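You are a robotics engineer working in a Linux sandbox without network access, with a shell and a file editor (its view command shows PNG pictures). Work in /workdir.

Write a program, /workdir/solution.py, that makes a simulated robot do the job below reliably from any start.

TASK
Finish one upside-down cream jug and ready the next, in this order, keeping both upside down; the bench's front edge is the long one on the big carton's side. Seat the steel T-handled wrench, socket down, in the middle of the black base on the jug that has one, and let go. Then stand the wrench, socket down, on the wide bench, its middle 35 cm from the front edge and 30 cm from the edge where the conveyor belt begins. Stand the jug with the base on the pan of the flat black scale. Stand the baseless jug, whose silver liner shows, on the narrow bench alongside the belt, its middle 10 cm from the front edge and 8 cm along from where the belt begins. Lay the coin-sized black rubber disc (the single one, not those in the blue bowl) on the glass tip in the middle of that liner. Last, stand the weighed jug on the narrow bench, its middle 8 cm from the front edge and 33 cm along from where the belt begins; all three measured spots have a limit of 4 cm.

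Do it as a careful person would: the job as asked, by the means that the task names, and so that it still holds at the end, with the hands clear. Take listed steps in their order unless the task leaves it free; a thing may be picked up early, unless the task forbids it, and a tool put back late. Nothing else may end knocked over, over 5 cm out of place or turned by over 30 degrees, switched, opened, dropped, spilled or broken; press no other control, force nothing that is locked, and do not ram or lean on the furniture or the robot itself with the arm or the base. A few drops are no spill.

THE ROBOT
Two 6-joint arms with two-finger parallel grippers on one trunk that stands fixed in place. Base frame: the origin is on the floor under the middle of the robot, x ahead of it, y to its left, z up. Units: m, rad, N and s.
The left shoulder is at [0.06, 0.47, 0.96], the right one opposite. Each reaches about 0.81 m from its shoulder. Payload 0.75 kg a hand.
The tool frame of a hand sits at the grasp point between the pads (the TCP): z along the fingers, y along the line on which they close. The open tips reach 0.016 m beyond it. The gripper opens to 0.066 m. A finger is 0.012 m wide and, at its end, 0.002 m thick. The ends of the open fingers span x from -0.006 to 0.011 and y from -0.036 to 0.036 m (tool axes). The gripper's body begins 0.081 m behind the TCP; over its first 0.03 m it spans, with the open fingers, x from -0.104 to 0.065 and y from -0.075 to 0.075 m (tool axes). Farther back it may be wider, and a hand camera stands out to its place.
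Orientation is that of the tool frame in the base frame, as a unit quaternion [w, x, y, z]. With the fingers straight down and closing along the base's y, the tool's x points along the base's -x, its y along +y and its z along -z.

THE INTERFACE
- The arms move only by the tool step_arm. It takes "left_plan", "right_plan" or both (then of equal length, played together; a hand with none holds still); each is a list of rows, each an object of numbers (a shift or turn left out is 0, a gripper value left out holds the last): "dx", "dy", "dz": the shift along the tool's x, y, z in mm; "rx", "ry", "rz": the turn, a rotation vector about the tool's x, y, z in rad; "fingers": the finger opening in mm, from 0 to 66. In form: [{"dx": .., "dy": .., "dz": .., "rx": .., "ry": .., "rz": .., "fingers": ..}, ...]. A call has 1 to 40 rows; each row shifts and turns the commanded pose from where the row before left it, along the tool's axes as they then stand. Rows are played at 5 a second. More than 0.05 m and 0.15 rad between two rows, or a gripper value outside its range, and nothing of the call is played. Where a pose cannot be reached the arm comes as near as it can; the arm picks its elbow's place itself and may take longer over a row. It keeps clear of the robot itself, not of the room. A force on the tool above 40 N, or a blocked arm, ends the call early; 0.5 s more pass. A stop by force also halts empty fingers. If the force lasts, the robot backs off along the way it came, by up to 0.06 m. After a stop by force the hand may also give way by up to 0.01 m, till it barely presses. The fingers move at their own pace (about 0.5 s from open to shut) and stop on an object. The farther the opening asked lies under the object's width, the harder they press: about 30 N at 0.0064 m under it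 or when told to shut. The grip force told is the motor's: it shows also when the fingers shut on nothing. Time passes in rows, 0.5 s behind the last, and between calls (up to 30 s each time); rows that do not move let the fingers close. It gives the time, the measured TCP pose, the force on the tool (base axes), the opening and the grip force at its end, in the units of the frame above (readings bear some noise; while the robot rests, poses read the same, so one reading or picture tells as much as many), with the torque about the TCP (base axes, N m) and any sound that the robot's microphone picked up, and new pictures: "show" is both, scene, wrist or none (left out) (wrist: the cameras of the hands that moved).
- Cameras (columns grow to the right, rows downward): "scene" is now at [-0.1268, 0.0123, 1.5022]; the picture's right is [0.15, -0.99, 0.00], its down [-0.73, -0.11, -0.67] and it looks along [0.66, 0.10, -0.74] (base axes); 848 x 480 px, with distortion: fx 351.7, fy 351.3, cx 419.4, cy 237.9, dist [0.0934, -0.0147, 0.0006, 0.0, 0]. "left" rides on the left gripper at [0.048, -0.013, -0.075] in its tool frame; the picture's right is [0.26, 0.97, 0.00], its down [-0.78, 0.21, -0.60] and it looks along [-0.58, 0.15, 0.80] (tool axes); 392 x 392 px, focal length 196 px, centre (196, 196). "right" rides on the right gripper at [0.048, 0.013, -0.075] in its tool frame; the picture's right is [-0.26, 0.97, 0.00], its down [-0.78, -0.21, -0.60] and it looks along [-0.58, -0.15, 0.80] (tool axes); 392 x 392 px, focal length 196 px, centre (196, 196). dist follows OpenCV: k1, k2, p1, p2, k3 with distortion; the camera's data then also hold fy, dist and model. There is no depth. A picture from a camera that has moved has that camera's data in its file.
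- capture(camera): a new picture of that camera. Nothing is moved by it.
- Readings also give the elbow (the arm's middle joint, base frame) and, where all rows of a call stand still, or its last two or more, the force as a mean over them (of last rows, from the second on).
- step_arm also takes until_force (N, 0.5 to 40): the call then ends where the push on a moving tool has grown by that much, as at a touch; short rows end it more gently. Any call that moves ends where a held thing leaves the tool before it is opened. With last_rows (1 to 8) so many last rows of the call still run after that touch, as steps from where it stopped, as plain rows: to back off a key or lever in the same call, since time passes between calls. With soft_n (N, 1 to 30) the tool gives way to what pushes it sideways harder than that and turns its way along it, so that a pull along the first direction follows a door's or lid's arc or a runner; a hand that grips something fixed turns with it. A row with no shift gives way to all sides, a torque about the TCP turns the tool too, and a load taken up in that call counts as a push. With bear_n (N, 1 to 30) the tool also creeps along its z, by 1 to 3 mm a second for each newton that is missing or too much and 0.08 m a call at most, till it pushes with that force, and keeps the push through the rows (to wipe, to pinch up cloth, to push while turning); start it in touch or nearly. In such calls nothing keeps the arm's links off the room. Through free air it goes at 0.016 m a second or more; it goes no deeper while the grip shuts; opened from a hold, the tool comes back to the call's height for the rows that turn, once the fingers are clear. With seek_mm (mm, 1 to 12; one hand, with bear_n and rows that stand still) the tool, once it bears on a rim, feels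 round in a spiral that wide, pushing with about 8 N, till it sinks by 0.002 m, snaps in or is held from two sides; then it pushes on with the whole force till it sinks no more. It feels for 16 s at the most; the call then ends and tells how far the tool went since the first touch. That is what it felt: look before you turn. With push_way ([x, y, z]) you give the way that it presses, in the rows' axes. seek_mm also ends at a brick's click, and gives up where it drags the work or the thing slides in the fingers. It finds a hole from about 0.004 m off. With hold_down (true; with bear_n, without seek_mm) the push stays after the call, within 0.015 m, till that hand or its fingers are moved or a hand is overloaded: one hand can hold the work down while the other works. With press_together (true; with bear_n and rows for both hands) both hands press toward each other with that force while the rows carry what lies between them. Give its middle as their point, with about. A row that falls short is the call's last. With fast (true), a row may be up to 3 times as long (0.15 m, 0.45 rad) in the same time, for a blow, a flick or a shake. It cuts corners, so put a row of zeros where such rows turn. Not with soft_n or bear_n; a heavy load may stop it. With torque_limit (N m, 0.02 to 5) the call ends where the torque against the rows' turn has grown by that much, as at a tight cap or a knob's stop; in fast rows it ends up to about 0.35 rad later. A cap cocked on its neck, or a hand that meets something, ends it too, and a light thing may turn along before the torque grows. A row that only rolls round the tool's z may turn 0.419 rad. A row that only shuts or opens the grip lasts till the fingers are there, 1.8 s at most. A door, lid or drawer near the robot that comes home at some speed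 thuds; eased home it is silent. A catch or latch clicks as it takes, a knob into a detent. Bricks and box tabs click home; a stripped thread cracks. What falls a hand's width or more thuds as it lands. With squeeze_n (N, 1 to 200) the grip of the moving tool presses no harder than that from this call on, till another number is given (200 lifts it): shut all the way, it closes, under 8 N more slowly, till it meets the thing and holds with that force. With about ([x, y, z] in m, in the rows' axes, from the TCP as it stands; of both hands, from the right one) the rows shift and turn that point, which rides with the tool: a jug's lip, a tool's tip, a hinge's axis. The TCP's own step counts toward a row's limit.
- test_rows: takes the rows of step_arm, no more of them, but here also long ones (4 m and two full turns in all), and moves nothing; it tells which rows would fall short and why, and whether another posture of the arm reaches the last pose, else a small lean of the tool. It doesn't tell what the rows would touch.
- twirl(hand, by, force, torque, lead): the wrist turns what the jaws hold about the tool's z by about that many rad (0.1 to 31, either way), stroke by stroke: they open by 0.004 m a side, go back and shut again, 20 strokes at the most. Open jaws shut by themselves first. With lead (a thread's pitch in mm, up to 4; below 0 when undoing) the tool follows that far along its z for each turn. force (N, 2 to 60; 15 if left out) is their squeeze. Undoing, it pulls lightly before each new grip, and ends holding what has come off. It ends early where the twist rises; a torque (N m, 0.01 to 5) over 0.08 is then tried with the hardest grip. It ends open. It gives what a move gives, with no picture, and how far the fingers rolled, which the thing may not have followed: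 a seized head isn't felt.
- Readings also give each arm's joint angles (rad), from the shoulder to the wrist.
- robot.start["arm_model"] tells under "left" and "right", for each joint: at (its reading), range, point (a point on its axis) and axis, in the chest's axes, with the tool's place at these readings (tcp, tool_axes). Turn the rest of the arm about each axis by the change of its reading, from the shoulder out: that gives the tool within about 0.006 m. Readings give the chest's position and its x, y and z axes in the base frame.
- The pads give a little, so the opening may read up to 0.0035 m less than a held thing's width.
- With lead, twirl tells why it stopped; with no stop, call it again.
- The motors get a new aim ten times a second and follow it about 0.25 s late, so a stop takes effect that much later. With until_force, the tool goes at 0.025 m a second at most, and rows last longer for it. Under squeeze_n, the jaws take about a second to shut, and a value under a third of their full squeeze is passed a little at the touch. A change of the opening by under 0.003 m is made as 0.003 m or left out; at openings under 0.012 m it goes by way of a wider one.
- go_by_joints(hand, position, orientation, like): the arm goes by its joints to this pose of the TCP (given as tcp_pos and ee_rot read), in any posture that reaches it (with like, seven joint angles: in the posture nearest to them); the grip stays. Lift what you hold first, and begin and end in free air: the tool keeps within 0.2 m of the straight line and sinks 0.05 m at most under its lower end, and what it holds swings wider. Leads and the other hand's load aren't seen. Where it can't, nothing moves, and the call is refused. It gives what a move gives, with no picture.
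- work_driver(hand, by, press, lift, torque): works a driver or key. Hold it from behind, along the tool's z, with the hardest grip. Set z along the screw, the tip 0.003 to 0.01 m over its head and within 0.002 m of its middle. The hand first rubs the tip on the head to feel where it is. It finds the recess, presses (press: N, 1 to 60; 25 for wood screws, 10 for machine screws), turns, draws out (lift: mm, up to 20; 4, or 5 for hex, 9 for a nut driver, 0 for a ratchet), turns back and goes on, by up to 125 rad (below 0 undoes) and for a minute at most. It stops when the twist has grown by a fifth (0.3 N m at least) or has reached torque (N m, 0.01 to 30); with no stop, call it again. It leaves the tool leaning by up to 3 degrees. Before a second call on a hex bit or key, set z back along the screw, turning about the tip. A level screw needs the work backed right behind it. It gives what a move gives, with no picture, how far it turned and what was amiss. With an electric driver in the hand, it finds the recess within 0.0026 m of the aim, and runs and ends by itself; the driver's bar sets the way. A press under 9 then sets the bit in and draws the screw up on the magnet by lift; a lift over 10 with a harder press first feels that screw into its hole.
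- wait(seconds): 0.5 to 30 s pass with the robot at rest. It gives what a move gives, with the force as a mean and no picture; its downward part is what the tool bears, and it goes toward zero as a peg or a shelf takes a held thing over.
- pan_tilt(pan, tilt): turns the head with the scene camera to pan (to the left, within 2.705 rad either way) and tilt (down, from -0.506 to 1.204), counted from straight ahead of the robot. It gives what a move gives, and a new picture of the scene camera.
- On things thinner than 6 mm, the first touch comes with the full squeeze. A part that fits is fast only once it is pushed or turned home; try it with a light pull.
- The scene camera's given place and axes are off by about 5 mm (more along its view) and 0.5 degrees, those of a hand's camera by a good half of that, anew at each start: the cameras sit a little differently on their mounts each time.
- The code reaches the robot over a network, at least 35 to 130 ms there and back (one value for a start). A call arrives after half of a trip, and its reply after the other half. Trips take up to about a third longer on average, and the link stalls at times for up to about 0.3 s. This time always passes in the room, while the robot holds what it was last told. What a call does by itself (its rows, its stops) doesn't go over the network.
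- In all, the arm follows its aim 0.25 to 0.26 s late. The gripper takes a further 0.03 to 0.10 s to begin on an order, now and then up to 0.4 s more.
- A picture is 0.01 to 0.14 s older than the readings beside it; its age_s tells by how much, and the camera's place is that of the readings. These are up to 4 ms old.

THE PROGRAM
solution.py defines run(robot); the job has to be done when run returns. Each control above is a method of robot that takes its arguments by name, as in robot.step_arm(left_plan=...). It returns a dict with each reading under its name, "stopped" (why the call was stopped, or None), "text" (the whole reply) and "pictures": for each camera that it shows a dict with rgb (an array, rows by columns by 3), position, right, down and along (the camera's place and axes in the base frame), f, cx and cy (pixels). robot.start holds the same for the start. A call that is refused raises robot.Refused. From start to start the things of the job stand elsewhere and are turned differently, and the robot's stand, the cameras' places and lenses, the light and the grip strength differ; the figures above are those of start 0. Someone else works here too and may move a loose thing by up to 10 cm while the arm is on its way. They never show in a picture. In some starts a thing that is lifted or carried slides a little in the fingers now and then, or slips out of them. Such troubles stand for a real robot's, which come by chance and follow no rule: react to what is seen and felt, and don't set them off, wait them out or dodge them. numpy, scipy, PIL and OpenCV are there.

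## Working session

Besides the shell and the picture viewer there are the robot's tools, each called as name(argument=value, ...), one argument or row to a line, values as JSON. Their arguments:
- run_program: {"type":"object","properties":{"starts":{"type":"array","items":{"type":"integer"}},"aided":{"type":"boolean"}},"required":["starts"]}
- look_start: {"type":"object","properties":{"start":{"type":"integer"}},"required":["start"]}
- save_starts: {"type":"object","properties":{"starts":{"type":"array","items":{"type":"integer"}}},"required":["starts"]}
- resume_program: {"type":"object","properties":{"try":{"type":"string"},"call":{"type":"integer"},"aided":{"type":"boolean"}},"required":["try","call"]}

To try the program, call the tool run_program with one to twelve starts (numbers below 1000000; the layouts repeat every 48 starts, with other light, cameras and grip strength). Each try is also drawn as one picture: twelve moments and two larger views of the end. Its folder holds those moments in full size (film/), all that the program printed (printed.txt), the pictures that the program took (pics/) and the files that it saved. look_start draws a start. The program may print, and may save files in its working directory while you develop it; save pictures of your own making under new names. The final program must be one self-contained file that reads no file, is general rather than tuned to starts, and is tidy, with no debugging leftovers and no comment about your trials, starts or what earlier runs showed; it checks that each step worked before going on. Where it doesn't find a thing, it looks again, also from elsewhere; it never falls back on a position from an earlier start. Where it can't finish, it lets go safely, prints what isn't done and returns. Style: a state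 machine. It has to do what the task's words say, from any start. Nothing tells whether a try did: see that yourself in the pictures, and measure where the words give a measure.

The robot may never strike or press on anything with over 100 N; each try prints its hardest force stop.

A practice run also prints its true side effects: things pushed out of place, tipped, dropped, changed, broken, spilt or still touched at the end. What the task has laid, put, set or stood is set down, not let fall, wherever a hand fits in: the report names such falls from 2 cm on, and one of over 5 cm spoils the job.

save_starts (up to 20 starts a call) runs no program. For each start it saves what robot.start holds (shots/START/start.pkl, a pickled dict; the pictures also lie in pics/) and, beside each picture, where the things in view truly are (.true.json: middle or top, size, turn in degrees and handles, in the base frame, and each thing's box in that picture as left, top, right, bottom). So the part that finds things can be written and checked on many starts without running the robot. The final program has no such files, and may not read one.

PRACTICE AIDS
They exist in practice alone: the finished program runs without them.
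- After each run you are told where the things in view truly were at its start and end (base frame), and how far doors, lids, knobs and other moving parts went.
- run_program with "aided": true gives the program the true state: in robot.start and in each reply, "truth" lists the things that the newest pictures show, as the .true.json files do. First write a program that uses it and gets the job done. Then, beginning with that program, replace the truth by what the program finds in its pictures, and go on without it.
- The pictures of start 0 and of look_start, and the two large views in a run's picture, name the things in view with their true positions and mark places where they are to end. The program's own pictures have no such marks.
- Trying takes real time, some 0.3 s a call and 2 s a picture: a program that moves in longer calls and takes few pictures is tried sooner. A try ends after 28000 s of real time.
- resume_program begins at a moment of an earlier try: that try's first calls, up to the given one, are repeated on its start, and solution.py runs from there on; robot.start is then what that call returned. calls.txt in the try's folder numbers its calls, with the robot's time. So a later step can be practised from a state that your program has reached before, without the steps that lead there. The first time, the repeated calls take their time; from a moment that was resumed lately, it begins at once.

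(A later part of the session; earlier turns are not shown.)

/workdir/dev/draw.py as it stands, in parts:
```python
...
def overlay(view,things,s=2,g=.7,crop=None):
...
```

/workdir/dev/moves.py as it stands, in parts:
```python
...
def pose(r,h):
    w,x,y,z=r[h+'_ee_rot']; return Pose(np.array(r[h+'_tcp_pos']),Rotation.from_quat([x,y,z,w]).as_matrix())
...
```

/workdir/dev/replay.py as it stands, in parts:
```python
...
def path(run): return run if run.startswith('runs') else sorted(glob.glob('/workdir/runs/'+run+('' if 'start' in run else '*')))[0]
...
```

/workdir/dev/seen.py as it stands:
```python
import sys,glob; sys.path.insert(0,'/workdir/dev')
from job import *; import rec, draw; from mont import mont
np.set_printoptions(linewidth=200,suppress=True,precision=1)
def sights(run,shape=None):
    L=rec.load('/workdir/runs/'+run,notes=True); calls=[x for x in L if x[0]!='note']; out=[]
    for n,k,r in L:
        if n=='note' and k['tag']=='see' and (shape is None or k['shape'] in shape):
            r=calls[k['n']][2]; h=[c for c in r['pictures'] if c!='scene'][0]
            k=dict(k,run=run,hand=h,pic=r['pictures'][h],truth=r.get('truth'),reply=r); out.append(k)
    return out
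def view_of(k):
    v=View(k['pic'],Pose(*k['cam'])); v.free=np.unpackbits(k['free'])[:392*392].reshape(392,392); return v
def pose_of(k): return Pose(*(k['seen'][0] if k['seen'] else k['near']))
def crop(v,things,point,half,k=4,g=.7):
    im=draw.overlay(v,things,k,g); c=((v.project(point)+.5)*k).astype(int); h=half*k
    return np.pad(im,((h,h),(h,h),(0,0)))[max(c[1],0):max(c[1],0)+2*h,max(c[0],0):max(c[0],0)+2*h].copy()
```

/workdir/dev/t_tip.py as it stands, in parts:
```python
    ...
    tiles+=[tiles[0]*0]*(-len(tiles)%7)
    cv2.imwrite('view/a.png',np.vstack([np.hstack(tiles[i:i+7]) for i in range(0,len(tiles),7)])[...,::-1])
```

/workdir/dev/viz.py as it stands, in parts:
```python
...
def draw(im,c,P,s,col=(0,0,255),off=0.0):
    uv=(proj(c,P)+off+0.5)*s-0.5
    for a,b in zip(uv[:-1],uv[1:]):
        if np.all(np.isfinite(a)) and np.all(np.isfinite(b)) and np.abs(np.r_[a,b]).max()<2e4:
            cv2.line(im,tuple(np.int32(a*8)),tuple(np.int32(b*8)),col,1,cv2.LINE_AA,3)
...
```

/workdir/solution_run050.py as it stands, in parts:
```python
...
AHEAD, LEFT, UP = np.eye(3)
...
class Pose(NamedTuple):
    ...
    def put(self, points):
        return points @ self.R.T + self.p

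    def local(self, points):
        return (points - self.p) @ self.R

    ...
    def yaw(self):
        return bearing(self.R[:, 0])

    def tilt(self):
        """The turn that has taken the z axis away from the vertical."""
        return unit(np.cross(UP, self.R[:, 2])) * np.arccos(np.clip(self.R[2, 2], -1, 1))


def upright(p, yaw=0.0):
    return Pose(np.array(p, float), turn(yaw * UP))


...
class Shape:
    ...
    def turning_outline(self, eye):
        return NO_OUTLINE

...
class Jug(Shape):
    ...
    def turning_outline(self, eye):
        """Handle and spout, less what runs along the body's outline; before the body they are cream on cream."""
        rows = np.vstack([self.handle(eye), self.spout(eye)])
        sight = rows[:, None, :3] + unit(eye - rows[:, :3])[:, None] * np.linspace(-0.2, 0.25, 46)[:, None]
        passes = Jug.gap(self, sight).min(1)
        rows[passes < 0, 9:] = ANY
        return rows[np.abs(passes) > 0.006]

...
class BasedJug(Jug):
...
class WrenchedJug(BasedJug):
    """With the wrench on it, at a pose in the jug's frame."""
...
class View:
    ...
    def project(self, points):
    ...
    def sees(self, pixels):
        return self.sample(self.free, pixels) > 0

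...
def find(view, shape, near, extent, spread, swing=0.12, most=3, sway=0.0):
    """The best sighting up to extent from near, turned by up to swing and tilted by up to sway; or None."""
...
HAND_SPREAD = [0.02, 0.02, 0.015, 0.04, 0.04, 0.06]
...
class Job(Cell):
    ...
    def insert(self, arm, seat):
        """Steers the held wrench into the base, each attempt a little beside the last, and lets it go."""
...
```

```bash
cd /workdir && grep ' S ' runs/051_start34/out.txt | cut -c1-170; grep -n "class WrenchedJug" -A32 src/p1*.py; sed -n '/def level/,/^    def /p;/def reset/,/^    def /p;/def grip/,/^    def /p' src/p3*.py; cat dev/stub.py | head -90
```

```text
  #11 find S Bench 0.88/149 [306.5  47.7 720. ] yaw 0.0 tilt [0. 0.] d [-23.5  47.7  -0. ]
  #11 find S BasedJug 0.77/183 [ 383.6 -121.9  718.2] yaw 77.8 tilt [ 0.2 -0.2] d [-163.5 -170.3   -1.8]
  #11 find S BaselessJug 0.78/100 [495.1 143.1 723.9] yaw -1.1 tilt [-0.  0.] d [-51.2  95.4   3.9]
  #11 find S Stack 0.85/70 [ 483.2 -463.9  698.6] yaw 0.0 tilt [-0.  -0.1] d [ -63.5 -511.5  -21.4]
  #11 find S Wrench 0.49/88 [ 369.  -119.2  954.1] yaw 85.1 tilt [-0. -0.] d [-12.9   2.8  -9.9]
  #11 find S Wrench 0.77/130 [ 398.6 -291.7  712. ] yaw 41.2 tilt [-0.  0.] d [-147.8 -339.5   -8. ]
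  #48 find S Bench 0.86/146 [306.2  47.9 719.9] yaw 0.0 tilt [-0.  0.] d [-0.3  0.2 -0.1]
  #48 find S BasedJug 0.72/120 [ 383.5 -122.1  717.6] yaw 77.5 tilt [ 0.1 -0.1] d [ 1.2 -0.8 -2.4]
  #48 find S BaselessJug 0.78/101 [494.8 142.8 724.1] yaw -1.1 tilt [-0.  0.] d [-3.9 -1.1  4.1]
  #48 find S Stack 0.78/64 [ 482.5 -463.5  698.7] yaw 0.0 tilt [-0.  -0.1] d [ 17.4 -13.5 -21.3]
  #58 find S Bench 0.86/145 [306.2  47.8 719.9] yaw 0.0 tilt [-0.  0.] d [-0.3  0.1 -0. ]
  #58 find S BasedJug 0.73/122 [ 383.5 -121.8  717.6] yaw 77.5 tilt [ 0.2 -0.1] d [ 1.6 -0.6 -2.3]
  #58 find S BaselessJug 0.78/101 [494.8 143.  724.1] yaw -0.9 tilt [0. 0.] d [-3.7 -0.8  4.1]
  #58 find S Stack 0.78/64 [ 482.1 -463.2  699. ] yaw 0.0 tilt [-0.  -0.1] d [ 17.7 -13.5 -21. ]
  #58 find S Wrench 0.72/128 [ 395.6 -124.6  952.8] yaw 35.7 tilt [-0.1 -0. ] d [ 14.   -2.8 -11.2]
  #62 find S Bench 0.86/145 [306.2  47.9 719.9] yaw 0.0 tilt [-0.  0.] d [-0.3  0.2 -0.1]
  #62 find S BasedJug 0.75/123 [ 383.3 -121.9  717.7] yaw 77.4 tilt [ 0.2 -0.1] d [ 1.4 -0.8 -2.2]
  #62 find S BaselessJug 0.78/101 [494.6 142.9 724.3] yaw -0.9 tilt [-0.   0.1] d [-4.  -1.   4.3]
  #62 find S Stack 0.79/65 [ 482.9 -463.8  698.3] yaw -0.0 tilt [-0.  -0.1] d [ 18.5 -14.2 -21.6]
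  #73 find S Bench 0.86/146 [306.2  48.  719.9] yaw 0.0 tilt [-0.  0.] d [-0.3  0.3 -0. ]
  #73 find S BasedJug 0.74/125 [ 382.5 -122.2  718.6] yaw 77.5 tilt [ 0.1 -0.1] d [ 0.8 -0.8 -1.4]
  #73 find S BaselessJug 0.78/101 [494.7 142.7 724.2] yaw -1.1 tilt [-0.  0.] d [-3.8 -1.1  4.2]
  #73 find S Stack 0.78/64 [ 482.6 -463.7  698.7] yaw -0.0 tilt [-0.  -0.1] d [ 18.  -13.9 -21.3]
  #73 find S Wrench 0.77/137 [ 396.  -124.8  951.5] yaw 34.3 tilt [-0.1 -0. ] d [ 14.7  -2.5 -12.4]
  #77 find S Bench 0.86/146 [306.2  48.1 719.9] yaw 0.0 tilt [-0.  0.] d [-0.3  0.4 -0. ]
  #77 find S BasedJug 0.72/119 [ 382.8 -122.2  718.4] yaw 77.5 tilt [ 0.1 -0.1] d [ 1.2 -0.6 -1.6]
  #77 find S BaselessJug 0.78/101 [494.8 142.8 724.1] yaw -0.9 tilt [0. 0.] d [-3.7 -0.9  4.1]
  #77 find S Stack 0.78/64 [ 482.2 -463.4  698.9] yaw -0.0 tilt [-0.  -0.1] d [ 17.6 -13.6 -21.1]
  #85 find S Bench 0.86/145 [306.2  47.9 719.9] yaw 0.0 tilt [-0.  0.] d [-0.3  0.2 -0. ]
  #85 find S BasedJug 0.75/120 [ 384.  -122.1  716.9] yaw 77.4 tilt [ 0.2 -0.1] d [ 2.2 -0.6 -3.1]
  #85 find S BaselessJug 0.78/101 [494.6 142.8 724.3] yaw -1.0 tilt [-0.  0.] d [-4.  -0.8  4.3]
  #85 find S Stack 0.79/65 [ 482.9 -463.9  698.3] yaw -0.0 tilt [-0.  -0.1] d [ 18.5 -14.1 -21.7]
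  #85 find S Wrench 0.74/131 [ 395.9 -124.7  952.5] yaw 35.7 tilt [-0.1 -0.1] d [ 14.3  -2.7 -11.4]
  #89 find S Bench 0.87/147 [306.2  48.  719.9] yaw 0.0 tilt [-0.  0.] d [-0.3  0.3 -0.1]
  #89 find S BasedJug 0.74/126 [ 383.5 -122.1  717.5] yaw 77.5 tilt [ 0.2 -0.1] d [ 1.7 -0.9 -2.4]
  #89 find S BaselessJug 0.78/101 [494.8 142.8 724.1] yaw -0.9 tilt [0. 0.] d [-3.7 -1.   4.1]
  #89 find S Stack 0.78/64 [ 482.7 -463.8  698.6] yaw -0.0 tilt [-0.  -0.1] d [ 18.1 -14.  -21.4]
288:class WrenchedJug(BasedJug):
289-    """With the wrench on it, at a pose in the jug's frame."""
290-
291-    def __init__(self, pose):
292-        self.wrench, self.pose = Wrench(), pose
293-
294-    def on_top(self, rows):
295-        points, tangents, outward, contrast = np.hsplit(rows, 4)
296-        return rows_of(self.pose.put(points), tangents @ self.pose.R.T, outward @ self.pose.R.T, contrast)
297-
298-    def round_outline(self, eye):
299-        return np.vstack([super().round_outline(eye), self.on_top(self.wrench.round_outline(self.pose.local(eye)))])
300-
301-    def turning_outline(self, eye):
302-        return np.vstack([super().turning_outline(eye), self.on_top(self.wrench.turning_outline(self.pose.local(eye)))])
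303-
304-    def gap(self, points):
305-        return np.minimum(super().gap(points), self.wrench.gap(self.pose.local(points)))
306-
307-    def has_colour(self, view, pose):
308-        return True
309-
310-
311-class Disc(Shape):
312-    top = 0.002
313-    symmetry = 0.0
314-    least_share, least_count = 0.7, 12
315-    swings, slide = np.linspace(-0.6, 0.6, 11), 0.004
316-    leanings = [0.45]          # beside its seat
317-    RADIUS, EDGE, KNOB, HEIGHT = 0.0145, 0.0012, 0.0059, 0.0073
318-
319-    def __init__(self, squash=np.eye(3), near_rim=ANY):
320-        self.squash, self.near_rim = squash, near_rim
    def level(self, thing):
        """Corrects the skew by a thing that is known to be upright, and gives that thing's corrected pose."""
        tool = self.tool()
        skew = turn_of(self.read_pose().R.T @ turn(-thing.tilt()) @ tool.R)
        self.skew = turn(skew * min(1.0, 0.14 / max(length(skew), 1e-6)))
        return self.tool() @ tool.inverse() @ thing

    def body(self, q):
    def reset(self):
        """Makes the commanded pose known exactly, from which the rows are counted."""
        with suppress(Refusal):
            self.by_joints(self.joints())

    def relax(self):
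    def grip(self, opening, force=200):
        self.send([], fingers=opening, rest=6, squeeze_n=force)
        return self.width()

    def picture(self):
import sys, os, time, traceback
sys.path.insert(0,'/workdir/dev')
import importlib, job, rec, draw
import numpy as np, cv2
from job import *
def instrument(R):
    np.set_printoptions(linewidth=200,suppress=True,precision=1)
    os.makedirs('ov',exist_ok=True)
    NAMES={'BasedJug':'based vacuum jug','BaselessJug':'baseless vacuum jug','WrenchedJug':'based vacuum jug','Wrench':'socket wrench','Disc':'rubber tip guard'}
    depth=[0]; cnt=[0]; STATE=[""]
    def log(tag,view,shape,seen,near):
        n=type(shape).__name__; hand=view.rgb.shape[1]<500
        print(f'  #{R.n} {tag} {"H" if hand else "S"} {n}', 'NONE near' if not seen else f'{seen.share:.2f}/{seen.count}',(seen.pose if seen else near).p*1000,'' if not seen else f'yaw {np.degrees(seen.pose.yaw()):.1f} tilt {np.degrees(seen.pose.tilt()[:2])} d {(seen.pose.put(shape.top*UP)-near.put(shape.top*UP))*1000}')
        if hand and n!='Fingers':
            R.note('see',n=R.n,how=tag,shape=n,cam=tuple(view.pose),free=np.packbits(view.free),near=tuple(near),seen=seen and (tuple(seen.pose),seen.share,seen.count),state=STATE[0])
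        if n!='Bench' or not seen:
            cnt[0]+=1; cv2.imwrite(f'ov/{R.n:03d}_{cnt[0]:03d}_{n}.jpg',draw.overlay(view,[(shape,seen.pose if seen else near)],2))
    f0,fit0=job.find,job.fit
    def find(view,shape,near,*a,**k):
        depth[0]+=1; s=f0(view,shape,near,*a,**k); depth[0]-=1; log('find',view,shape,s,near); return s
    def fit(view,shape,pose,*a,**k):
        s=fit0(view,shape,pose,*a,**k)
        if not depth[0] and len(k.get('reaches',()))!=8: log('fit',view,shape,s,pose)
        return s
    fh0=job.find_held
    def find_held(view,shape,tool,last):
        depth[0]+=1; s=fh0(view,shape,tool,last); depth[0]-=1; log('held',view,shape,s,last); return s
    fr0=job.find_resting
    def find_resting(view,shape,seat):
        depth[0]+=1; s=fr0(view,shape,seat); depth[0]-=1; log('rest',view,shape,s,seat); return s
    job.find,job.fit,job.find_held,job.find_resting=find,fit,find_held,find_resting
    def axis(t): return upright(t['centre'],np.radians(t['yaw'])).put(np.array([-.025,0,-.121]))
    def true_miss(name,under):
        try:
            a=rec.thing(R.truth,NAMES[type(SHAPES[name]).__name__]); b=rec.thing(R.truth,NAMES[type(SHAPES[under]).__name__])
            d=np.array(a['centre'])-axis(b); d[2]=a['centre'][2]-a['size'][2]/2-b['foot_top_z'][0]-SHAPES[under].SEAT
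            return f"true {d*1000} t{a['tilt']} dyaw {wrap(a['yaw']-b['yaw']-45,90)}"
        except Exception as e: return 'true ?'

    def truth(only=None):
        out=[]
        for t in R.truth or []:
            if t['name'] in (NAMES.values() if only is None else [NAMES[type(SHAPES[only]).__name__]]) and 'centre' in t and t['centre'][0]<.8: out.append(f"{t['name'][:8]} {np.array(t['centre'])*1000} y{t['yaw']:.0f} t{t['tilt']} z{t['foot_top_z'][0]}")
        return '; '.join(out)
    def trace(cls,name,show=None):
        f=getattr(cls,name)
        def g(self,*a,**k):
            t=time.process_time(); n=R.n
            if show is None: STATE[0]=name; print(f'#{R.n} {name} t={R.last.get("clock")}',truth() if name in Job.STEPS else '')
            r=f(self,*a,**k)
            if show: print(f'  #{n}-{R.n} {name}',show(self,a,r),f'cpu {time.process_time()-t:.1f}')
            return r
        setattr(cls,name,g)
    for s in list(Job.STEPS)+['let_go']: trace(Job,s)
    def choice(s,a,r):
        if not r: return None
        arm,h,g=r; T=s.things[a[0]]@h.tool
        return f'{arm.hand} z {T.R[:,2].round(2).tolist()} p {T.p*1000} q {np.degrees(arm.solve(T))} dyaw {np.degrees(wrap(g.yaw()-s.things[a[0]].yaw())):.0f} q {np.degrees(arm.solve(g@h.tool))}'
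    trace(Cell,'choose',choice)
    trace(Job,'compare',lambda s,a,r:f'est {r[0].R@r[1].p*1000} {np.degrees(turn_of(r[1].R))} '+true_miss(a[0].load.name,JUG_OF[a[0].load.name]))
    trace(Job,'is_seated',lambda s,a,r:f'{r} '+true_miss(a[0],JUG_OF[a[0]]))
    trace(Arm,'inch',lambda s,a,r:f'{a[0]*1000} lead {(s.friction(s.joints())[0]-s.lag())*1000}')
    trace(Cell,'straddle_disc',lambda s,a,r:f'{(r@a[1].tool).local(a[0].tool().p)*1000}')
    ff0=job.find_fingers
    def find_fingers(p,*a):
        depth[0]+=1; s=ff0(p,*a); depth[0]-=1; print(f'  #{R.n} fingers {len(p)} {s.share:.2f} {s.pose.p*1000}'); return s
    job.find_fingers=find_fingers
    call0=Arm.call
    def call(s,n,**k):
        try: return call0(s,n,**k)
        except Trouble as t: print(f'  #{R.n} STOP stretch {s.stretch(s.joints()):.3f}',str(t)[:150]); raise
    Arm.call=call
    trace(Cell,'take',lambda s,a,r:f'w {a[0].width()*1000:.1f} off {a[0].offset*1000} skew {np.degrees(turn_of(a[0].skew))} held-nominal {(a[2].tool@a[0].load.pose).put(a[2].tool.p)*1000-a[2].tool.p*1000}')
    trace(Cell,'check_load',lambda s,a,r:f'w {a[0].width()*1000:.1f} '+truth(a[0].load.name))
    trace(Arm,'touch_down',lambda s,a,r:f'{r} lag {(s.read_pose().p-s.aim.p)*1000} F {s.read("wrist_force")}')
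    trace(Arm,'by_joints',lambda s,a,r:f'{np.degrees(a[0])} {np.degrees(s.joints())} t {R.last["clock"]}')
    trace(Cell,'calibrate',lambda s,a,r:a[0].mount.p*1000)
def run(robot):
    sys.stdout=open('out.txt','w',buffering=1)
    import shutil; shutil.copy('/workdir/dev/job.py','job.py')
    R=rec.Rec(robot); instrument(R)
    try: job.run(R)
    except Exception: traceback.print_exc(file=sys.stdout)
    print('calls',R.n,'clock',R.last.get('clock'))
    sys.stdout=sys.__stdout__
    print(''.join(l for l in open('out.txt') if l[0] not in ' #')[-700:])
```

```bash
cd /workdir && cat src/p3*.py
```

```text
# ---------------------------------------------------------------- the arms

SIDE = {"left": 1, "right": -1}
UPPER_ARM, UPPER_BEND, FOREARM, HAND = 0.30585, 0.196, 0.3, 0.1997
LIMITS = np.array([[-3.054, 3.054], [-1.815, 1.221], [0.035, 3.106], [-3.054, 3.054], [-1.832, 2.199], [-3.054, 3.054]])
WIDE_OPEN = 0.066
HIGH = 1.1                     # of the TCP, for travelling over the things
OVERTURN = 5.0                 # the cost, as a strain, of bending the wrist over with a load
LIFTING_REACH = 0.53           # of the wrist; farther out, the shoulder is too weak to lift a load


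def rot_y(angle):
    c, s = np.cos(angle), np.sin(angle)
    return np.array([[c, 0, s], [0, 1, 0], [-s, 0, c]])


def rot_z(angle):
    c, s = np.cos(angle), np.sin(angle)
    return np.array([[c, -s, 0], [s, c, 0], [0, 0, 1]])


class Chain:
    """The kinematics of one arm."""

    def __init__(self, hand):
        self.shoulder = np.array([0.06, 0.47 * SIDE[hand], 0.96])
        self.mirror = np.where([1, 0, 0, 1, 0, 1], -SIDE[hand], 1.0)

    def links(self, q):
        """The elbow, the wrist and the tool's pose."""
        swivel, shoulder, elbow, roll, bend, spin = q * self.mirror
        elbow_at = self.shoulder + UPPER_ARM * (rot_z(swivel) @ rot_y(shoulder + UPPER_BEND))[:, 2]
        forearm = rot_z(swivel) @ rot_y(shoulder + elbow)
        wrist_at = elbow_at + FOREARM * forearm[:, 2]
        R = forearm @ rot_z(roll) @ rot_y(bend) @ rot_z(spin)
        return elbow_at, wrist_at, Pose(wrist_at + HAND * R[:, 2], R)

    def forward(self, q):
        return self.links(q)[2]

    def stretch(self, q):
        return length(self.links(q)[1] - self.shoulder)

    def reach(self, q):
        return length((self.forward(q).p - self.shoulder)[:2])

    def wrist_reach(self, q):
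        return length((self.links(q)[1] - self.shoulder)[:2])

    def levers(self, q, point=np.zeros(3)):
        """How a point of the tool moves with each joint."""
        moved = np.array([self.forward(q + 1e-4 * e).put(point) for e in np.eye(6)])
        return (moved - self.forward(q).put(point)) / 1e-4

    def inverse(self, pose, near=None):
        """Joint angles with the elbow up, or None beyond reach; near picks the wrist's posture."""
        wrist = pose.p - HAND * pose.R[:, 2] - self.shoulder
        d = length(wrist)
        if not 0.12 < d < UPPER_ARM + FOREARM - 0.002:
            return None
        swivel, slope = bearing(wrist), np.arctan2(length(wrist[:2]), wrist[2])
        shoulder = slope - np.arccos((UPPER_ARM ** 2 + d * d - FOREARM ** 2) / (2 * UPPER_ARM * d)) - UPPER_BEND
        pitch = slope + np.arccos((FOREARM ** 2 + d * d - UPPER_ARM ** 2) / (2 * FOREARM * d))
        return self.oriented(np.array([swivel, shoulder, pitch - shoulder]) * self.mirror[:3], pose.R, near)

    def oriented(self, q, R, near=None):
        """The first three of these joint angles, and those of the wrist that then give the tool the axes R."""
        arm = q[:3] * self.mirror[:3]
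        M = (rot_z(arm[0]) @ rot_y(arm[1] + arm[2])).T @ R
        roll, bend, spin = bearing(M[:, 2]), np.arccos(np.clip(M[2, 2], -1, 1)), np.arctan2(M[2, 1], -M[2, 0])
        ways = np.array([[*arm, roll, bend, spin], [*arm, wrap(roll + np.pi), -bend, wrap(spin + np.pi)]]) * self.mirror
        if near is None:
            return min(ways, key=lambda way: abs(way[3]) + 0.35 * abs(way[5]))
        ways[:, 3::2] = near[3::2] + wrap(ways[:, 3::2] - near[3::2])
        return min(ways, key=lambda way: np.abs(way - near).sum())


def margin(q):
    return -1.0 if q is None else min((q - LIMITS[:, 0]).min(), (LIMITS[:, 1] - q).min())


def eased(duration):
    t = np.linspace(0, 1, int(duration * 7.5) + 3)[1:]
    return t * t * (3 - 2 * t)


class Link:
    """The robot and its latest readings."""

    def __init__(self, robot):
        self.robot = robot
        self.now = dict(robot.start)

    def call(self, name, **arguments):
        try:
            reply = getattr(self.robot, name)(**arguments)
        except self.robot.Refused as refusal:
            raise Refusal(f"{name} was refused: {refusal}") from refusal
        self.now.update(reply)
        return reply


class Arm(Chain):
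    """Moves one arm so that the tool, not only its command, follows a path.

    Each joint trails its command by a dead band of friction. The band's middle is learnt from the
    readings, and the command leads the joint by half the band. The tool's true axes differ from the
    read ones by a skew, which is learnt from how upright things look to the hand's camera."""

    BODY = np.vstack([grid([-0.028, 0.028], np.linspace(-0.075, 0.075, 7), [-0.081, -0.112]),
                      grid([-0.104, -0.065], [-0.022, 0.022], [-0.095, -0.125]),
                      grid([0.062], [-0.026, 0.026], [-0.065, -0.095]),
                      grid([-0.03, 0.03], [-0.025, 0.025], [-0.15, -0.2])])

    def __init__(self, link, hand):
        super().__init__(hand)
        self.link, self.hand = link, hand
        self.aim = self.forward(self.joints())
        self.sag = np.zeros(6)
        self.skew = np.eye(3)
        self.mount = None
        self.offset = np.zeros(3)  # where this hand finds things, less where the head finds them
        self.load = None           # what it holds

    def read(self, name):
        return self.link.now[f"{self.hand}_{name}"]

    def joints(self):
        """The joint angles, made finer by the reading of the TCP."""
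        q = np.delete(np.array(self.read("joint angles"), float), 2)
        return q + np.linalg.lstsq(self.levers(q).T, self.read("tcp_pos") - self.forward(q).p, rcond=0.1)[0]

    def read_pose(self):
        return self.forward(self.joints())

    def width(self):
        return self.read("gripper_width")

    def holds(self):
        return bool(self.load) and self.width() > 0.4 * self.load.width

    def is_laden(self):
        return bool(self.load) and not isinstance(self.load.shape, Disc)

    def is_overdrawn(self, q):
        """Whether the load is so far out that the shoulder can hardly lift it."""
        return self.is_laden() and self.reach(q) > 0.64

    def is_taxed(self, q):
        """Whether the friction of shoulder and elbow passes for a hard push if one lifts while the other sinks."""
        return self.stretch(q) > (0.51 if self.is_laden() else 0.575)

    def tool(self, q=None):
        pose = self.read_pose() if q is None else self.forward(q)
        return Pose(pose.p, pose.R @ self.skew)

    def solve(self, tool, near=None):
        return self.inverse(Pose(tool.p, tool.R @ self.skew.T), near)

    def strain(self, tool, near=None):
        """How awkward a pose is: near a joint's limit, at full stretch or with a straight wrist."""
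        q = self.solve(tool, near)
        if margin(q) < 0.06:
            return np.inf
        stretch = self.stretch(q)
        return (4 * max(0.3 - margin(q), 0) + 30 * max(stretch - 0.52, 0) + 200 * max(stretch - 0.58, 0)
                + 4 * max(0.35 - abs(q[4]), 0) * (0.5 + abs(q[3])) + 120 * max(0.2 - abs(q[4]), 0)
                + 0.3 * q[3] ** 2 + 0.05 * q[5] ** 2)

    def posture(self, tool, near=None):
        """Joint angles for a pose, with the wrist bent as it is near unless that is far more awkward."""
        return self.solve(tool, near if self.strain(tool, near) < self.strain(tool) + OVERTURN else None)

    def folded(self, q, angle=0.9):
        """Joint angles with a level hand swung aside to an angle with the arm, which draws the tool straight in."""
        _, wrist, tool = self.links(q)
        aside = wrap(bearing(tool.R[:, 2]) - bearing(wrist - self.shoulder))
        tool_then = tool.turned(np.sign(aside) * (angle - abs(aside)) * UP, wrist)
        back = bearing(tool.p - self.shoulder) - bearing(tool_then.p - self.shoulder)
        folded = self.inverse(tool_then.turned(back * UP, self.shoulder), q)
        return folded if tool.R[2, 2] > -0.5 and abs(aside) < angle and margin(folded) > 0.06 else q

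    def level(self, thing):
        """Corrects the skew by a thing that is known to be upright, and gives that thing's corrected pose."""
        tool = self.tool()
        skew = turn_of(self.read_pose().R.T @ turn(-thing.tilt()) @ tool.R)
        self.skew = turn(skew * min(1.0, 0.14 / max(length(skew), 1e-6)))
        return self.tool() @ tool.inverse() @ thing

    def body(self, q):
        """Points on the hand and the forearm."""
        elbow, wrist, _ = self.links(q)
        forearm = np.linspace(elbow, wrist, 7) - 0.035 * UP
        return np.vstack([self.tool(q).put(self.BODY), forearm])

    def friction(self, q):
        """Middle and half width of each joint's dead band."""
        _, wrist, tool = self.links(q)
        reach = length(((tool.p + wrist) / 2 - self.shoulder)[:2])
        middle = self.sag + np.array([0, 0.005 + 0.03 * reach, 0.003, 0, 0.001, 0])
        if self.is_laden():
            middle += self.reach(q) * np.array([0, 0.03, 0.006, 0, 0, 0])
        return middle, np.array([0.003, 0.002 + 0.039 * reach, 0.008, 0.0025, 0.0045, 0.003])

    def lag(self):
        q = self.joints()
        commanded = self.inverse(self.aim, q)
        return self.friction(q)[0] if commanded is None else np.clip(q - commanded, -0.08, 0.08)

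    def call(self, name, **arguments):
        reply = self.link.call(name, **arguments)
        if reply["stopped"]:
            self.aim = self.read_pose()
            kind = Overload if "force" in reply["stopped"] else Trouble
            raise kind(f"the {self.hand} arm was stopped: {reply['stopped']}")
        return reply

    def send(self, poses, fingers=None, rest=0, **options):
        rows = []
        for pose in poses:
            step = self.aim.inverse() @ pose
            spin = turn_of(step.R)
            parts = int(max(length(step.p) / 0.045, length(spin) / 0.14)) + 1
            for k in range(parts):
                shift = turn(spin * k / parts).T @ step.p * 1000 / parts
                rows.append(dict(zip(("dx", "dy", "dz", "rx", "ry", "rz"), np.r_[shift, spin / parts].tolist())))
            self.aim = pose
        rows += [{"dx": 0.0} for _ in range(rest)]
        if fingers is not None:
            rows[0]["fingers"] = float(fingers * 1000)
        for first in range(0, len(rows), 40):
            reply = self.call("step_arm", **{self.hand + "_plan": rows[first:first + 40]}, **options)
            if "out of reach" in reply["text"]:
                self.aim = self.read_pose()
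                self.reset()
                raise Trouble(f"the {self.hand} arm fell short")
        return reply

    def by_joints(self, q):
        q = q - self.friction(q)[0]
        pose = self.forward(q)
        self.call("go_by_joints", hand=self.hand, position=pose.p.tolist(), like=np.insert(q, 2, 0.0).tolist(),
                  orientation=np.roll(Rotation.from_matrix(pose.R).as_quat(), 1).tolist())
        self.aim = pose

    def reset(self):
        """Makes the commanded pose known exactly, from which the rows are counted."""
        with suppress(Refusal):
            self.by_joints(self.joints())

    def relax(self):
        """Puts the command in the middle of the dead bands, so that the arm stays put when the fingers move."""
        q = self.joints()
        self.send([self.forward(q - self.friction(q)[0])])

    def follow(self, path, **options):
        """Plays a path, and resumes it after a stop that the joints' friction may have caused.

        Each joint then makes up for what it has given way as it goes on, not before."""
        for _ in range(3):
            try:
                return self.play(self.stairs(path), **options)
            except Overload:
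                q = self.joints()
                if not self.is_taxed(q) or (self.load and not self.holds()):
                    raise
                rest = np.array(path[np.argmin(length(np.array(path) - q)):])
                gone = np.cumsum(np.abs(np.diff(rest, axis=0, prepend=rest[:1])), 0)
                path = list(rest + (q - rest[0]) * (1 - gone / np.maximum(gone[-1], 1e-3)))
        return self.play(self.stairs(path), **options)

    def stairs(self, path):
        """The path with a taxed shoulder and elbow taking turns where they would work against each other."""
        points, rows = np.array([self.joints(), *path]), []
        steps = np.diff(points, axis=0)[:, 1:3] * [0.6, 0.35]
        rise = 0.02 if self.load and isinstance(self.load.shape, Jug) else 0.04
        for opposed, part in groupby(range(len(path)), lambda k: steps[k].prod() < 0 and self.is_taxed(path[k])):
            part = list(part)
            if not opposed:
                rows += [path[k] for k in part]
                continue
            climbed = np.r_[0, np.cumsum(np.abs(steps[part]).min(1))]
            marks = np.linspace(0, climbed[-1], int(climbed[-1] / rise) + 2)
            corners = np.column_stack([np.interp(marks, climbed, joint) for joint in points[part[0]:part[-1] + 2].T])
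            for a, b in zip(corners, corners[1:]):
                top = (a + b) / 2
                lifted = top[1:3] - np.minimum(a, b)[1:3]
                top += [0, *-lifted, 0, lifted.sum() * np.cos(top[3]), 0]
                rows += self.swung(a, top, 0.08) + self.swung(top, b, 0.08)
        return rows

    def play(self, path, **options):
        """Plays a list of joint angles, one a row. A taxed shoulder or elbow that rests leans the other's way."""
        before, lag = self.joints(), self.lag()
        q, way, poses = before, np.zeros(6), []
        for goal in path:
            moving = np.abs(goal - q) > 0.0015
            way, q = np.where(moving, np.sign(goal - q), way), np.where(moving, goal, q)
            if moving[1] != moving[2] and self.is_taxed(goal):
                way[1:3] = way[1:3] @ moving[1:3] * np.where(moving[1:3], 1, [0.9, 1.2])
            middle, half = self.friction(goal)
            lag = np.where(way == 0, lag, middle - way * half)
            poses.append(self.forward(goal - lag))
        reply = self.send(poses, **options)
        lag, (middle, half) = self.lag(), self.friction(path[-1])
        slid = (self.joints() - before) * way > 0.004
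        self.sag += 0.5 * (np.where(slid, lag + way * half, np.clip(middle, lag - half, lag + half)) - middle)
        return reply

    def swing(self, path, **options):
        """Follows a path in free air. Rows cannot take the wrist through its straight posture; the joints can."""
        for bent, part in groupby(range(len(path)), lambda k: abs(path[k][4]) > 0.17):
            part = list(part)
            if not bent:
                with suppress(Refusal):
                    self.by_joints(path[min(part[-1] + 1, len(path) - 1)])
                    continue
            self.follow([path[k] for k in part], **options)

    def straight(self, q, tools, speed):
        """Joint angles from q along straight lines through the tool poses, or None."""
        poses = [self.tool(q), *tools]
        legs = [(a, b.p - a.p, turn_of(a.R.T @ b.R)) for a, b in zip(poses, poses[1:])]
        ends = np.cumsum([max(length(shift), length(spin) / 5, 1e-4) / speed for _, shift, spin in legs])
        path = []
        for s in np.interp(eased(ends[-1]) * ends[-1], np.r_[0, ends], np.arange(len(legs) + 1)):
            k = min(int(s), len(legs) - 1)
            start, shift, spin = legs[k]
            before, q = q, self.solve(Pose(start.p + shift * (s - k), start.R @ turn(spin * (s - k))), q)
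            if margin(q) < 0.01 or np.abs(q - before).max() > 0.5:
                return None
            path.append(q)
        return path

    def swung(self, q, goal, speed):
        """Joint angles from q to the goal's, each joint going evenly."""
        duration = np.max(np.abs(goal - q) * [0.5, 0.5, 0.4, 0.2, 0.25, 0.2]) / speed
        return [q + (goal - q) * s for s in eased(duration)]

    def move(self, *tools, speed=0.12, **options):
        path = self.straight(self.joints(), tools, speed)
        if path is None:
            raise Trouble(f"the {self.hand} arm cannot reach {np.round(tools[-1].p, 2)}")
        return self.follow(path, **options)

    def rise(self, height):
        """Lifts the tool; where the shoulder is too weak for that, by the elbow."""
        q = self.joints()
        shift = self.links(q - [0, 0, height / FOREARM, 0, 0, 0])[1] - self.links(q)[1]
        lifted = self.solve(self.tool().shifted(shift), q)
        is_steep = shift[2] > 0.9 * length(shift)
        if self.is_overdrawn(q) and (is_steep or self.wrist_reach(q) > LIFTING_REACH) and margin(lifted) > 0.01:
            self.follow(self.swung(q, lifted, 0.05))
        else:
            self.move(self.tool().shifted(height * UP), speed=0.05)
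        if self.is_taxed(self.joints()):
            self.relax()

    def inch(self, shift, lip=-1.0):
        """Shifts the load finely: sideways by swivel and wrist and, while it is true sideways, down by the shoulder.

        The joints move in jerks, so each step goes by the readings. The last part of the way, as long as lip,
        is not steered. It ends where the load is held up."""
        foot, q, way = self.load.pose.p, self.joints(), np.zeros(6)
        goal, command = self.tool().put(foot) + shift, q - self.lag()
        for _ in range(30):
            before, q = q, self.joints()
            miss, levers = goal - self.tool(q).put(foot), self.levers(q, self.skew @ foot)
            need, (middle, half) = np.zeros(6), self.friction(q)
            if -miss[2] > lip:
                need[[0, 4]] = np.linalg.solve(levers[[0, 4], :2].T, miss[:2])
            aside, lead = np.abs(need) * length(levers), command - q + middle
            pushed = np.sign(need) * (aside > 0.0006)
            if shift[2] < 0 and miss[2] < -0.001 and lead[1] < half[1] + 0.014 and aside.max() < 0.001:
                pushed[1], need[1] = 1, miss[2] / levers[1, 2]
            if not pushed.any() and not way.any():
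                return
            lead = np.maximum(pushed * lead, 0.4 * half) + np.clip(0.6 * np.abs(need), 0.0015, 0.004)
            held = command - np.where(way == 0, q - before, 0.004 * way)
            command, way = np.where(pushed == 0, held, q - middle + pushed * lead), pushed
            self.send([self.forward(command)])

    def settle(self, tool, within):
        for _ in range(4):
            miss = self.tool().inverse() @ tool
            if length(miss.p) < within and length(turn_of(miss.R)) < 10 * within:
                break
            self.move(tool, speed=0.04)

    def touch_down(self, press, most):
        """Sinks in small steps till the tool stays behind its command by press more than it did in the air."""
        start, least = self.aim.p[2], np.inf
        self.move(self.tool().shifted(-0.003 * UP), speed=0.02)
        while start - self.aim.p[2] < most + press + 0.03:
            behind = self.read_pose().p[2] - self.aim.p[2]
            least = min(least, behind)
            if behind - least > press or self.read("wrist_force")[2] > 18:
                return True
            self.send([self.aim.shifted(-0.003 * UP)])
        return False

    def grip(self, opening, force=200):
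        self.send([], fingers=opening, rest=6, squeeze_n=force)
        return self.width()

    def picture(self):
        return self.send([], rest=1, show="wrist")["pictures"].get(self.hand) or \
            self.link.call("capture", camera=self.hand)["pictures"][self.hand]

    def look(self):
        picture, tool = self.picture(), self.tool()
        return View(picture, tool @ self.mount).without((Fingers(self.width()), tool))
```

```bash
cd /workdir && cat > /tmp/w34.py <<'E'
import sys,time; sys.path.insert(0,'/workdir/dev')
from seen import *
ks=sights('051_start34',['WrenchedJug'])
for k in ks:
    v=view_of(k); near=Pose(*k['near'])
    tr=k['truth']
    for rel in (-46,):
        shape=WrenchedJug(upright(BasedJug.SEAT*UP+np.array([0.0014,0.0012,0]),np.radians(rel)))
        nr=upright(near.p,np.radians(77.5))
        for ext,sp,sw,most,sway in [((.012,.012,.01),[0.006,0.006,0.004,0.04,0.04,0.05],0,2,0),((.04,.04,.018),HAND_SPREAD,.12,3,.07),((.04,.04,.03),HAND_SPREAD,.12,3,.07),((.06,.06,.03),HAND_SPREAD,.2,3,.07)]:
            t=time.time(); s=find(v,shape,nr,ext,sp,sw,most,sway)
            print(k['n'],ext,None if not s else (round(s.share,2),s.count,(s.pose.put(shape.top*UP)-nr.put(shape.top*UP))*1000,np.degrees(s.pose.yaw()).round(1),np.degrees(s.pose.tilt())),round(time.time()-t,1))
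    print('  cam',v.pose.p*1000, k['reply']['left_joint angles'])
E
./py /tmp/w34.py; sed -n 1,75p src/p1*.py
```

```text
52 (0.012, 0.012, 0.01) (np.float64(0.47), 146, array([ 12.7,  11.5, -10.3]), np.float64(80.0), array([-0.9, -1. ,  0. ])) 0.0
52 (0.04, 0.04, 0.018) (np.float64(0.69), 206, array([ 14. ,  11.3, -14.9]), np.float64(78.4), array([ 3.1, -0.7,  0. ])) 1.6
52 (0.04, 0.04, 0.03) (np.float64(0.69), 206, array([ 14. ,  11.3, -14.9]), np.float64(78.4), array([ 3.1, -0.7,  0. ])) 2.4
52 (0.06, 0.06, 0.03) (np.float64(0.68), 205, array([ 13.9,  11.5, -15. ]), np.float64(77.8), array([ 3.3, -0.6,  0. ])) 6.0
  cam [ 265.2   63.1 1070.5] [0.941, 0.084, 0.0, 2.07, -0.593, -0.417, 2.105]
56 (0.012, 0.012, 0.01) None 0.1
56 (0.04, 0.04, 0.018) (np.float64(0.7), 161, array([-14.7, -11.8,  20.1]), np.float64(75.5), array([-4.2, -1. ,  0. ])) 5.6
56 (0.04, 0.04, 0.03) (np.float64(0.71), 164, array([-14.6, -11.8,  20.2]), np.float64(75.2), array([-4.5, -0.9,  0. ])) 7.9
56 (0.06, 0.06, 0.03) (np.float64(0.71), 164, array([-14.7, -11.8,  20.2]), np.float64(75.3), array([-4.4, -0.9,  0. ])) 21.8
  cam [ 356.     3.4 1056.7] [0.864, 0.389, 0.0, 1.639, 2.14, 0.325, -0.668]
66 (0.012, 0.012, 0.01) None 0.1
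66 (0.04, 0.04, 0.018) (np.float64(0.68), 155, array([-20.6,  -0.8, -12. ]), np.float64(76.1), array([ 3.6,  3.7, -0. ])) 1.9
66 (0.04, 0.04, 0.03) (np.float64(0.68), 155, array([-20.6,  -0.8, -12. ]), np.float64(76.1), array([ 3.6,  3.7, -0. ])) 2.8
66 (0.06, 0.06, 0.03) (np.float64(0.69), 156, array([-20.8,   0.1, -12. ]), np.float64(79.0), array([ 4.2,  3.6, -0. ])) 7.3
  cam [ 284.3   74.4 1061.6] [1.248, 0.108, 0.0, 2.026, 0.808, -0.51, -2.272]
70 (0.012, 0.012, 0.01) None 0.1
70 (0.04, 0.04, 0.018) (np.float64(0.62), 133, array([18. , 14.3,  6.6]), np.float64(72.7), array([-5.5, -2.6,  0. ])) 6.7
70 (0.04, 0.04, 0.03) (np.float64(0.6), 126, array([18.1, 14.1,  6.1]), np.float64(73.8), array([-5.6, -2.2,  0. ])) 10.3
70 (0.06, 0.06, 0.03) (np.float64(0.58), 125, array([19.9, 10.9,  4.5]), np.float64(85.6), array([-5.3, -1.2,  0. ])) 23.3
  cam [ 308.   -24.9 1048.1] [1.23, 0.37, 0.0, 1.581, -1.765, 0.192, 0.201]
81 (0.012, 0.012, 0.01) None 0.1
81 (0.04, 0.04, 0.018) None 2.1
81 (0.04, 0.04, 0.03) (np.float64(0.7), 197, array([ -8.1,  22.4, -32.5]), np.float64(78.4), array([ 7.1,  6.2, -0. ])) 2.7
81 (0.06, 0.06, 0.03) (np.float64(0.67), 190, array([ -8.2,  22.5, -32.3]), np.float64(75.8), array([ 6.9,  6.4, -0. ])) 6.6
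  cam [ 236.5   34.3 1066.6] [1.122, 0.141, 0.0, 2.119, 0.188, -0.606, 1.449]
93 (0.012, 0.012, 0.01) None 0.1
93 (0.04, 0.04, 0.018) None 2.0
93 (0.04, 0.04, 0.03) (np.float64(0.66), 184, array([ -3.9,  25.7, -31.8]), np.float64(78.9), array([ 7.4,  5.9, -0. ])) 2.8
93 (0.06, 0.06, 0.03) (np.float64(0.69), 190, array([ -3.7,  25.5, -31.9]), np.float64(81.4), array([ 7.4,  5.7, -0. ])) 7.0
  cam [ 250.1   43.  1066. ] [1.045, 0.138, 0.0, 2.11, -0.051, -0.586, 1.543]


# ---------------------------------------------------------------- the things' shapes
# An outline is a table of rows: point, tangent, outward direction, and how the logarithms of red,
# green and blue change on the way out.

CREAM, BRIGHT, DARK, ANY = (-1.2, 0.0, 0.9), (-0.6, -0.4, 0.0), (0.3, 0.7, 0.0), (0.0, 0.0, 0.0)
ON_GREEN, LIT_CREAM = (-0.6, 1.0, 0.0), (-1.1, 0.0, 0.3)
NO_OUTLINE = np.zeros((0, 12))


def rows_of(points, tangents, outward, contrast):
    return np.hstack([np.broadcast_to(part, (len(points), np.shape(part)[-1]))
                      for part in (points, tangents, outward, contrast)])


def circle(radius, z, count, contrast):
    out = heading(np.linspace(0, 2 * np.pi, count, endpoint=False))
    return rows_of(radius * out + z * UP, np.cross(UP, out), out, contrast)


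def segment(a, b, outward, count, contrast):
    return rows_of(np.linspace(a, b, count), unit(np.subtract(b, a)), outward, contrast)


def rectangle(middle, half_x, half_y, rounding, count, contrast):
    sides = [(s * AHEAD, half_x, LEFT * (half_y - rounding)) for s in (1, -1)]
    sides += [(s * LEFT, half_y, AHEAD * (half_x - rounding)) for s in (1, -1)]
    return np.vstack([segment(middle + out * half - span, middle + out * half + span, out, count, contrast)
                      for out, half, span in sides])


def flanks(z, radius, eye, contrast):
    """The two side lines of an upright body of revolution, as seen from the eye."""
    slope = np.gradient(radius, z)
    cosine = (radius + slope * (eye[2] - z)) / length(eye[:2])
    keep = np.tile(np.abs(cosine) < 0.97, 2)
    half = np.arccos(np.clip(cosine, -1, 1))
    out = heading(bearing(eye) + np.r_[half, -half])
    points = np.tile(radius, 2)[:, None] * out + np.tile(z, 2)[:, None] * UP
    normal = out - np.tile(slope, 2)[:, None] * UP
    return rows_of(points, unit(np.cross(normal, eye - points)), normal, contrast)[keep]


def tube(path, half_width, half_depth, eye, contrast):
    """The two side lines of a bar whose path lies in the x-z plane; its width lies along y."""
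    along = unit(np.gradient(path, axis=0))
    across, out = np.cross(along, LEFT), unit(np.cross(along, eye - path))
    wide, deep = half_width * out[:, 1:2], half_depth * (out * across).sum(1, keepdims=True)
    reach = (half_width * wide * LEFT + half_depth * deep * across) / np.hypot(wide, deep)
    return np.vstack([rows_of(path + s * reach, along, s * out, contrast) for s in (1, -1)])


def egg(middle, half_axes, eye, count, contrast):
    """The outline of an ellipsoid."""
    sight = (eye - middle) / half_axes
    first, angles = unit(np.cross(sight, [0.6, 0.8, 0.0])), np.linspace(0, 2 * np.pi, count, endpoint=False)[:, None]
    out = np.cos(angles) * first + np.sin(angles) * np.cross(unit(sight), first)
    points = sight / (sight @ sight) + out * np.sqrt(max(1 - 1 / (sight @ sight), 0))
    tangents = unit(np.cross(sight, out) * half_axes)
    return rows_of(middle + points * half_axes, tangents, unit(points / half_axes), contrast)


def cylinder_gap(points, radius, low, high):
    side, end = length(points[..., :2]) - radius, np.maximum(points[..., 2] - high, low - points[..., 2])
    return np.where((side > 0) & (end > 0), np.hypot(side, end), np.maximum(side, end))


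class Shape:
    """A thing in its own frame: the origin is under its axis, on what it stands on."""

    top = 0.0                  # height of the part that is seen best
    symmetry = 2 * np.pi       # the turn after which it looks the same
    middle = np.zeros(3)       # the point that is put on a measured spot
    least_share = 0.45         # of its outline in view that must lie on edges of the picture
```

```bash
cd /workdir && cat > /tmp/y34.py <<'E'
import sys,time; sys.path.insert(0,'/workdir/dev')
from seen import *
ims=[]
for k in sights('051_start34',['BasedJug']):
    if k['n'] not in (60,75,87): continue
    v=view_of(k); near=Pose(*k['near']); sh=BasedJug()
    rows=sh.turning_outline(near.local(v.pose.p)); print(k['n'],k['hand'],np.degrees(near.yaw()),len(rows),v.sees(v.project(near.put(rows[:,:3]))).sum(), np.degrees(pose_of(k).yaw()))
    ims.append(draw.overlay(v,[(sh,pose_of(k))],1))
cv2.imwrite('view/a.png',np.hstack(ims))
E
./py /tmp/y34.py; cat /tmp/slips.py | head -40; ./py /tmp/slips.py | tail -40
```

```text
60 right 77.5461678283197 95 12 76.68170074911244
75 right 77.48061164111556 97 0 68.13036217682435
87 right 77.3749080671551 86 46 70.51490051183681
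import sys,glob,os; sys.path.insert(0,'/workdir/dev')
import rec, numpy as np, pickle
for d in sorted(glob.glob('/workdir/runs/03[2-9]*')+glob.glob('/workdir/runs/0[4-9]*')):
    if not os.path.exists(d+'/out.txt') or 'left the tool' not in open(d+'/out.txt').read(): continue
    f=open(d+'/log.pkl','rb'); n=-1; prev=None; tg=0
    while True:
        try: nm,k,r=pickle.load(f)
        except EOFError: break
        if nm=='note': continue
        n+=1
        for h in ('left','right'):
            if h+'_plan' in k and k[h+'_plan'][0].get('fingers')==0: tg=r['clock']; pg=r[h+'_tcp_pos']
        if r.get('stopped') and 'left the tool' in r['stopped']:
            h='left' if 'left_plan' in k else 'right'
            print(d[-12:],n,r['stopped'][:18],len(k[h+'_plan']),'t since grip %.1f'%(r['clock']-tg),'from',prev[h+'_tcp_pos'],'to',r[h+'_tcp_pos'],'w',prev[h+'_gripper_width'],r[h+'_gripper_width'],r[h+'_grip_force'])
            if len(sys.argv)>1: print('   ',[l for l in r['text'].split('\n') if 'sound' in l or 'thud' in l])
        prev=r
/036_start14 140 stopped in row 6 ( 6 t since grip 0.0 from [0.5329, -0.1608, 1.0076] to [0.5344, -0.1612, 1.01] w 0.0434 0.0 26.1
/036_start19 270 stopped in row 14  15 t since grip 14.5 from [0.4064, -0.1138, 1.1124] to [0.4363, -0.0305, 1.01] w 0.0227 0.0 9.0
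/037_start19 58 stopped in row 12  34 t since grip 10.3 from [0.5425, -0.1448, 1.0228] to [0.5357, -0.1518, 1.0247] w 0.023 0.0 26.2
/038_start21 191 stopped in row 12  32 t since grip 6.7 from [0.3941, -0.2071, 0.7711] to [0.3808, -0.221, 0.9081] w 0.0231 0.0 9.9
/039_start50 210 stopped in row 32  33 t since grip 10.3 from [0.4263, -0.206, 0.7654] to [0.3831, -0.1164, 1.1113] w 0.0228 0.0009 0.0
/039_start54 113 stopped in row 7 ( 8 t since grip 2.5 from [0.3381, -0.1386, 0.9813] to [0.3387, -0.1395, 1.0259] w 0.0237 0.0 25.9
/039_start61 107 stopped in row 13  26 t since grip 9.6 from [0.6252, 0.2773, 0.8083] to [0.6221, 0.2939, 0.8659] w 0.0076 0.0 17.4
/039_start62 23 stopped in row 8 ( 40 t since grip 7.6 from [0.3941, -0.2898, 0.811] to [0.3892, -0.2917, 0.8908] w 0.0069 0.0 25.6
/039_start62 225 stopped in row 6 ( 34 t since grip 9.1 from [0.5561, -0.2333, 1.0208] to [0.552, -0.2375, 1.0295] w 0.0239 0.0 26.0
/039_start66 113 stopped in row 7 ( 7 t since grip 2.8 from [0.3413, -0.1793, 0.9806] to [0.3396, -0.1798, 1.0276] w 0.0235 0.0 25.7
/039_start67 217 stopped in row 6 ( 29 t since grip 5.5 from [0.4307, -0.2095, 0.7679] to [0.4226, -0.214, 0.8519] w 0.0231 0.0 21.9
/040_start50 67 stopped in row 22  22 t since grip 15.0 from [0.4633, -0.1039, 1.0578] to [0.7461, 0.3152, 1.0166] w 0.0105 0.0 25.4
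/040_start51 204 stopped in row 5 ( 5 t since grip 18.0 from [0.4444, -0.0374, 1.0024] to [0.4453, -0.0415, 0.9816] w 0.0235 0.0046 0.0
/040_start51 246 stopped in row 30  40 t since grip 13.4 from [0.6054, -0.2295, 1.0178] to [0.5202, -0.2879, 1.0335] w 0.0236 0.0 25.9
/040_start55 21 stopped in row 6 ( 6 t since grip 2.2 from [0.3905, -0.3368, 0.7826] to [0.3923, -0.3352, 0.8168] w 0.007 0.0 20.2
/040_start56 210 stopped in row 6 ( 6 t since grip 7.8 from [0.5062, -0.1958, 1.0255] to [0.5071, -0.1951, 1.0228] w 0.0229 0.0 18.7
/040_start56 226 stopped in row 5 ( 5 t since grip 2.1 from [0.518, -0.2577, 1.0053] to [0.5178, -0.2592, 1.0369] w 0.0229 0.0 19.7
/040_start61 222 stopped in row 5 ( 6 t since grip 7.0 from [0.4545, -0.1877, 1.018] to [0.4521, -0.1907, 1.0388] w 0.0234 0.0 17.1
/041_start50 77 stopped in row 22  22 t since grip 18.5 from [0.7759, 0.3182, 1.0603] to [0.7819, 0.3476, 1.0298] w 0.0072 0.0 25.1
/041_start57 273 stopped in row 5 ( 5 t since grip 2.2 from [0.5161, -0.1494, 1.0077] to [0.5146, -0.1494, 1.0408] w 0.0231 0.0 18.4
/041_start61 125 stopped in row 1 ( 1 t since grip 15.3 from [0.447, -0.1872, 1.0208] to [0.4463, -0.1878, 1.0297] w 0.0234 0.0 16.3
/042_start51 21 stopped in row 6 ( 6 t since grip 2.2 from [0.4413, -0.2897, 0.7843] to [0.4431, -0.2893, 0.8205] w 0.0072 0.0 25.4
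/042_start51 237 stopped in row 5 ( 5 t since grip 1.9 from [0.5959, -0.2288, 0.9982] to [0.5955, -0.2295, 1.032] w 0.0238 0.0 25.8
/042_start56 164 stopped in row 33  33 t since grip 10.7 from [0.378, -0.2611, 0.768] to [0.3843, -0.1502, 1.1292] w 0.0235 0.0061 0.0
/042_start61 114 stopped in row 15  17 t since grip 10.3 from [0.2945, -0.1359, 1.0238] to [0.44, -0.1873, 1.0293] w 0.0234 0.0 17.5
/049_start56 100 stopped in row 6 ( 8 t since grip 2.2 from [0.3388, -0.1402, 0.9845] to [0.3382, -0.1395, 1.0255] w 0.0235 0.0 17.2
```

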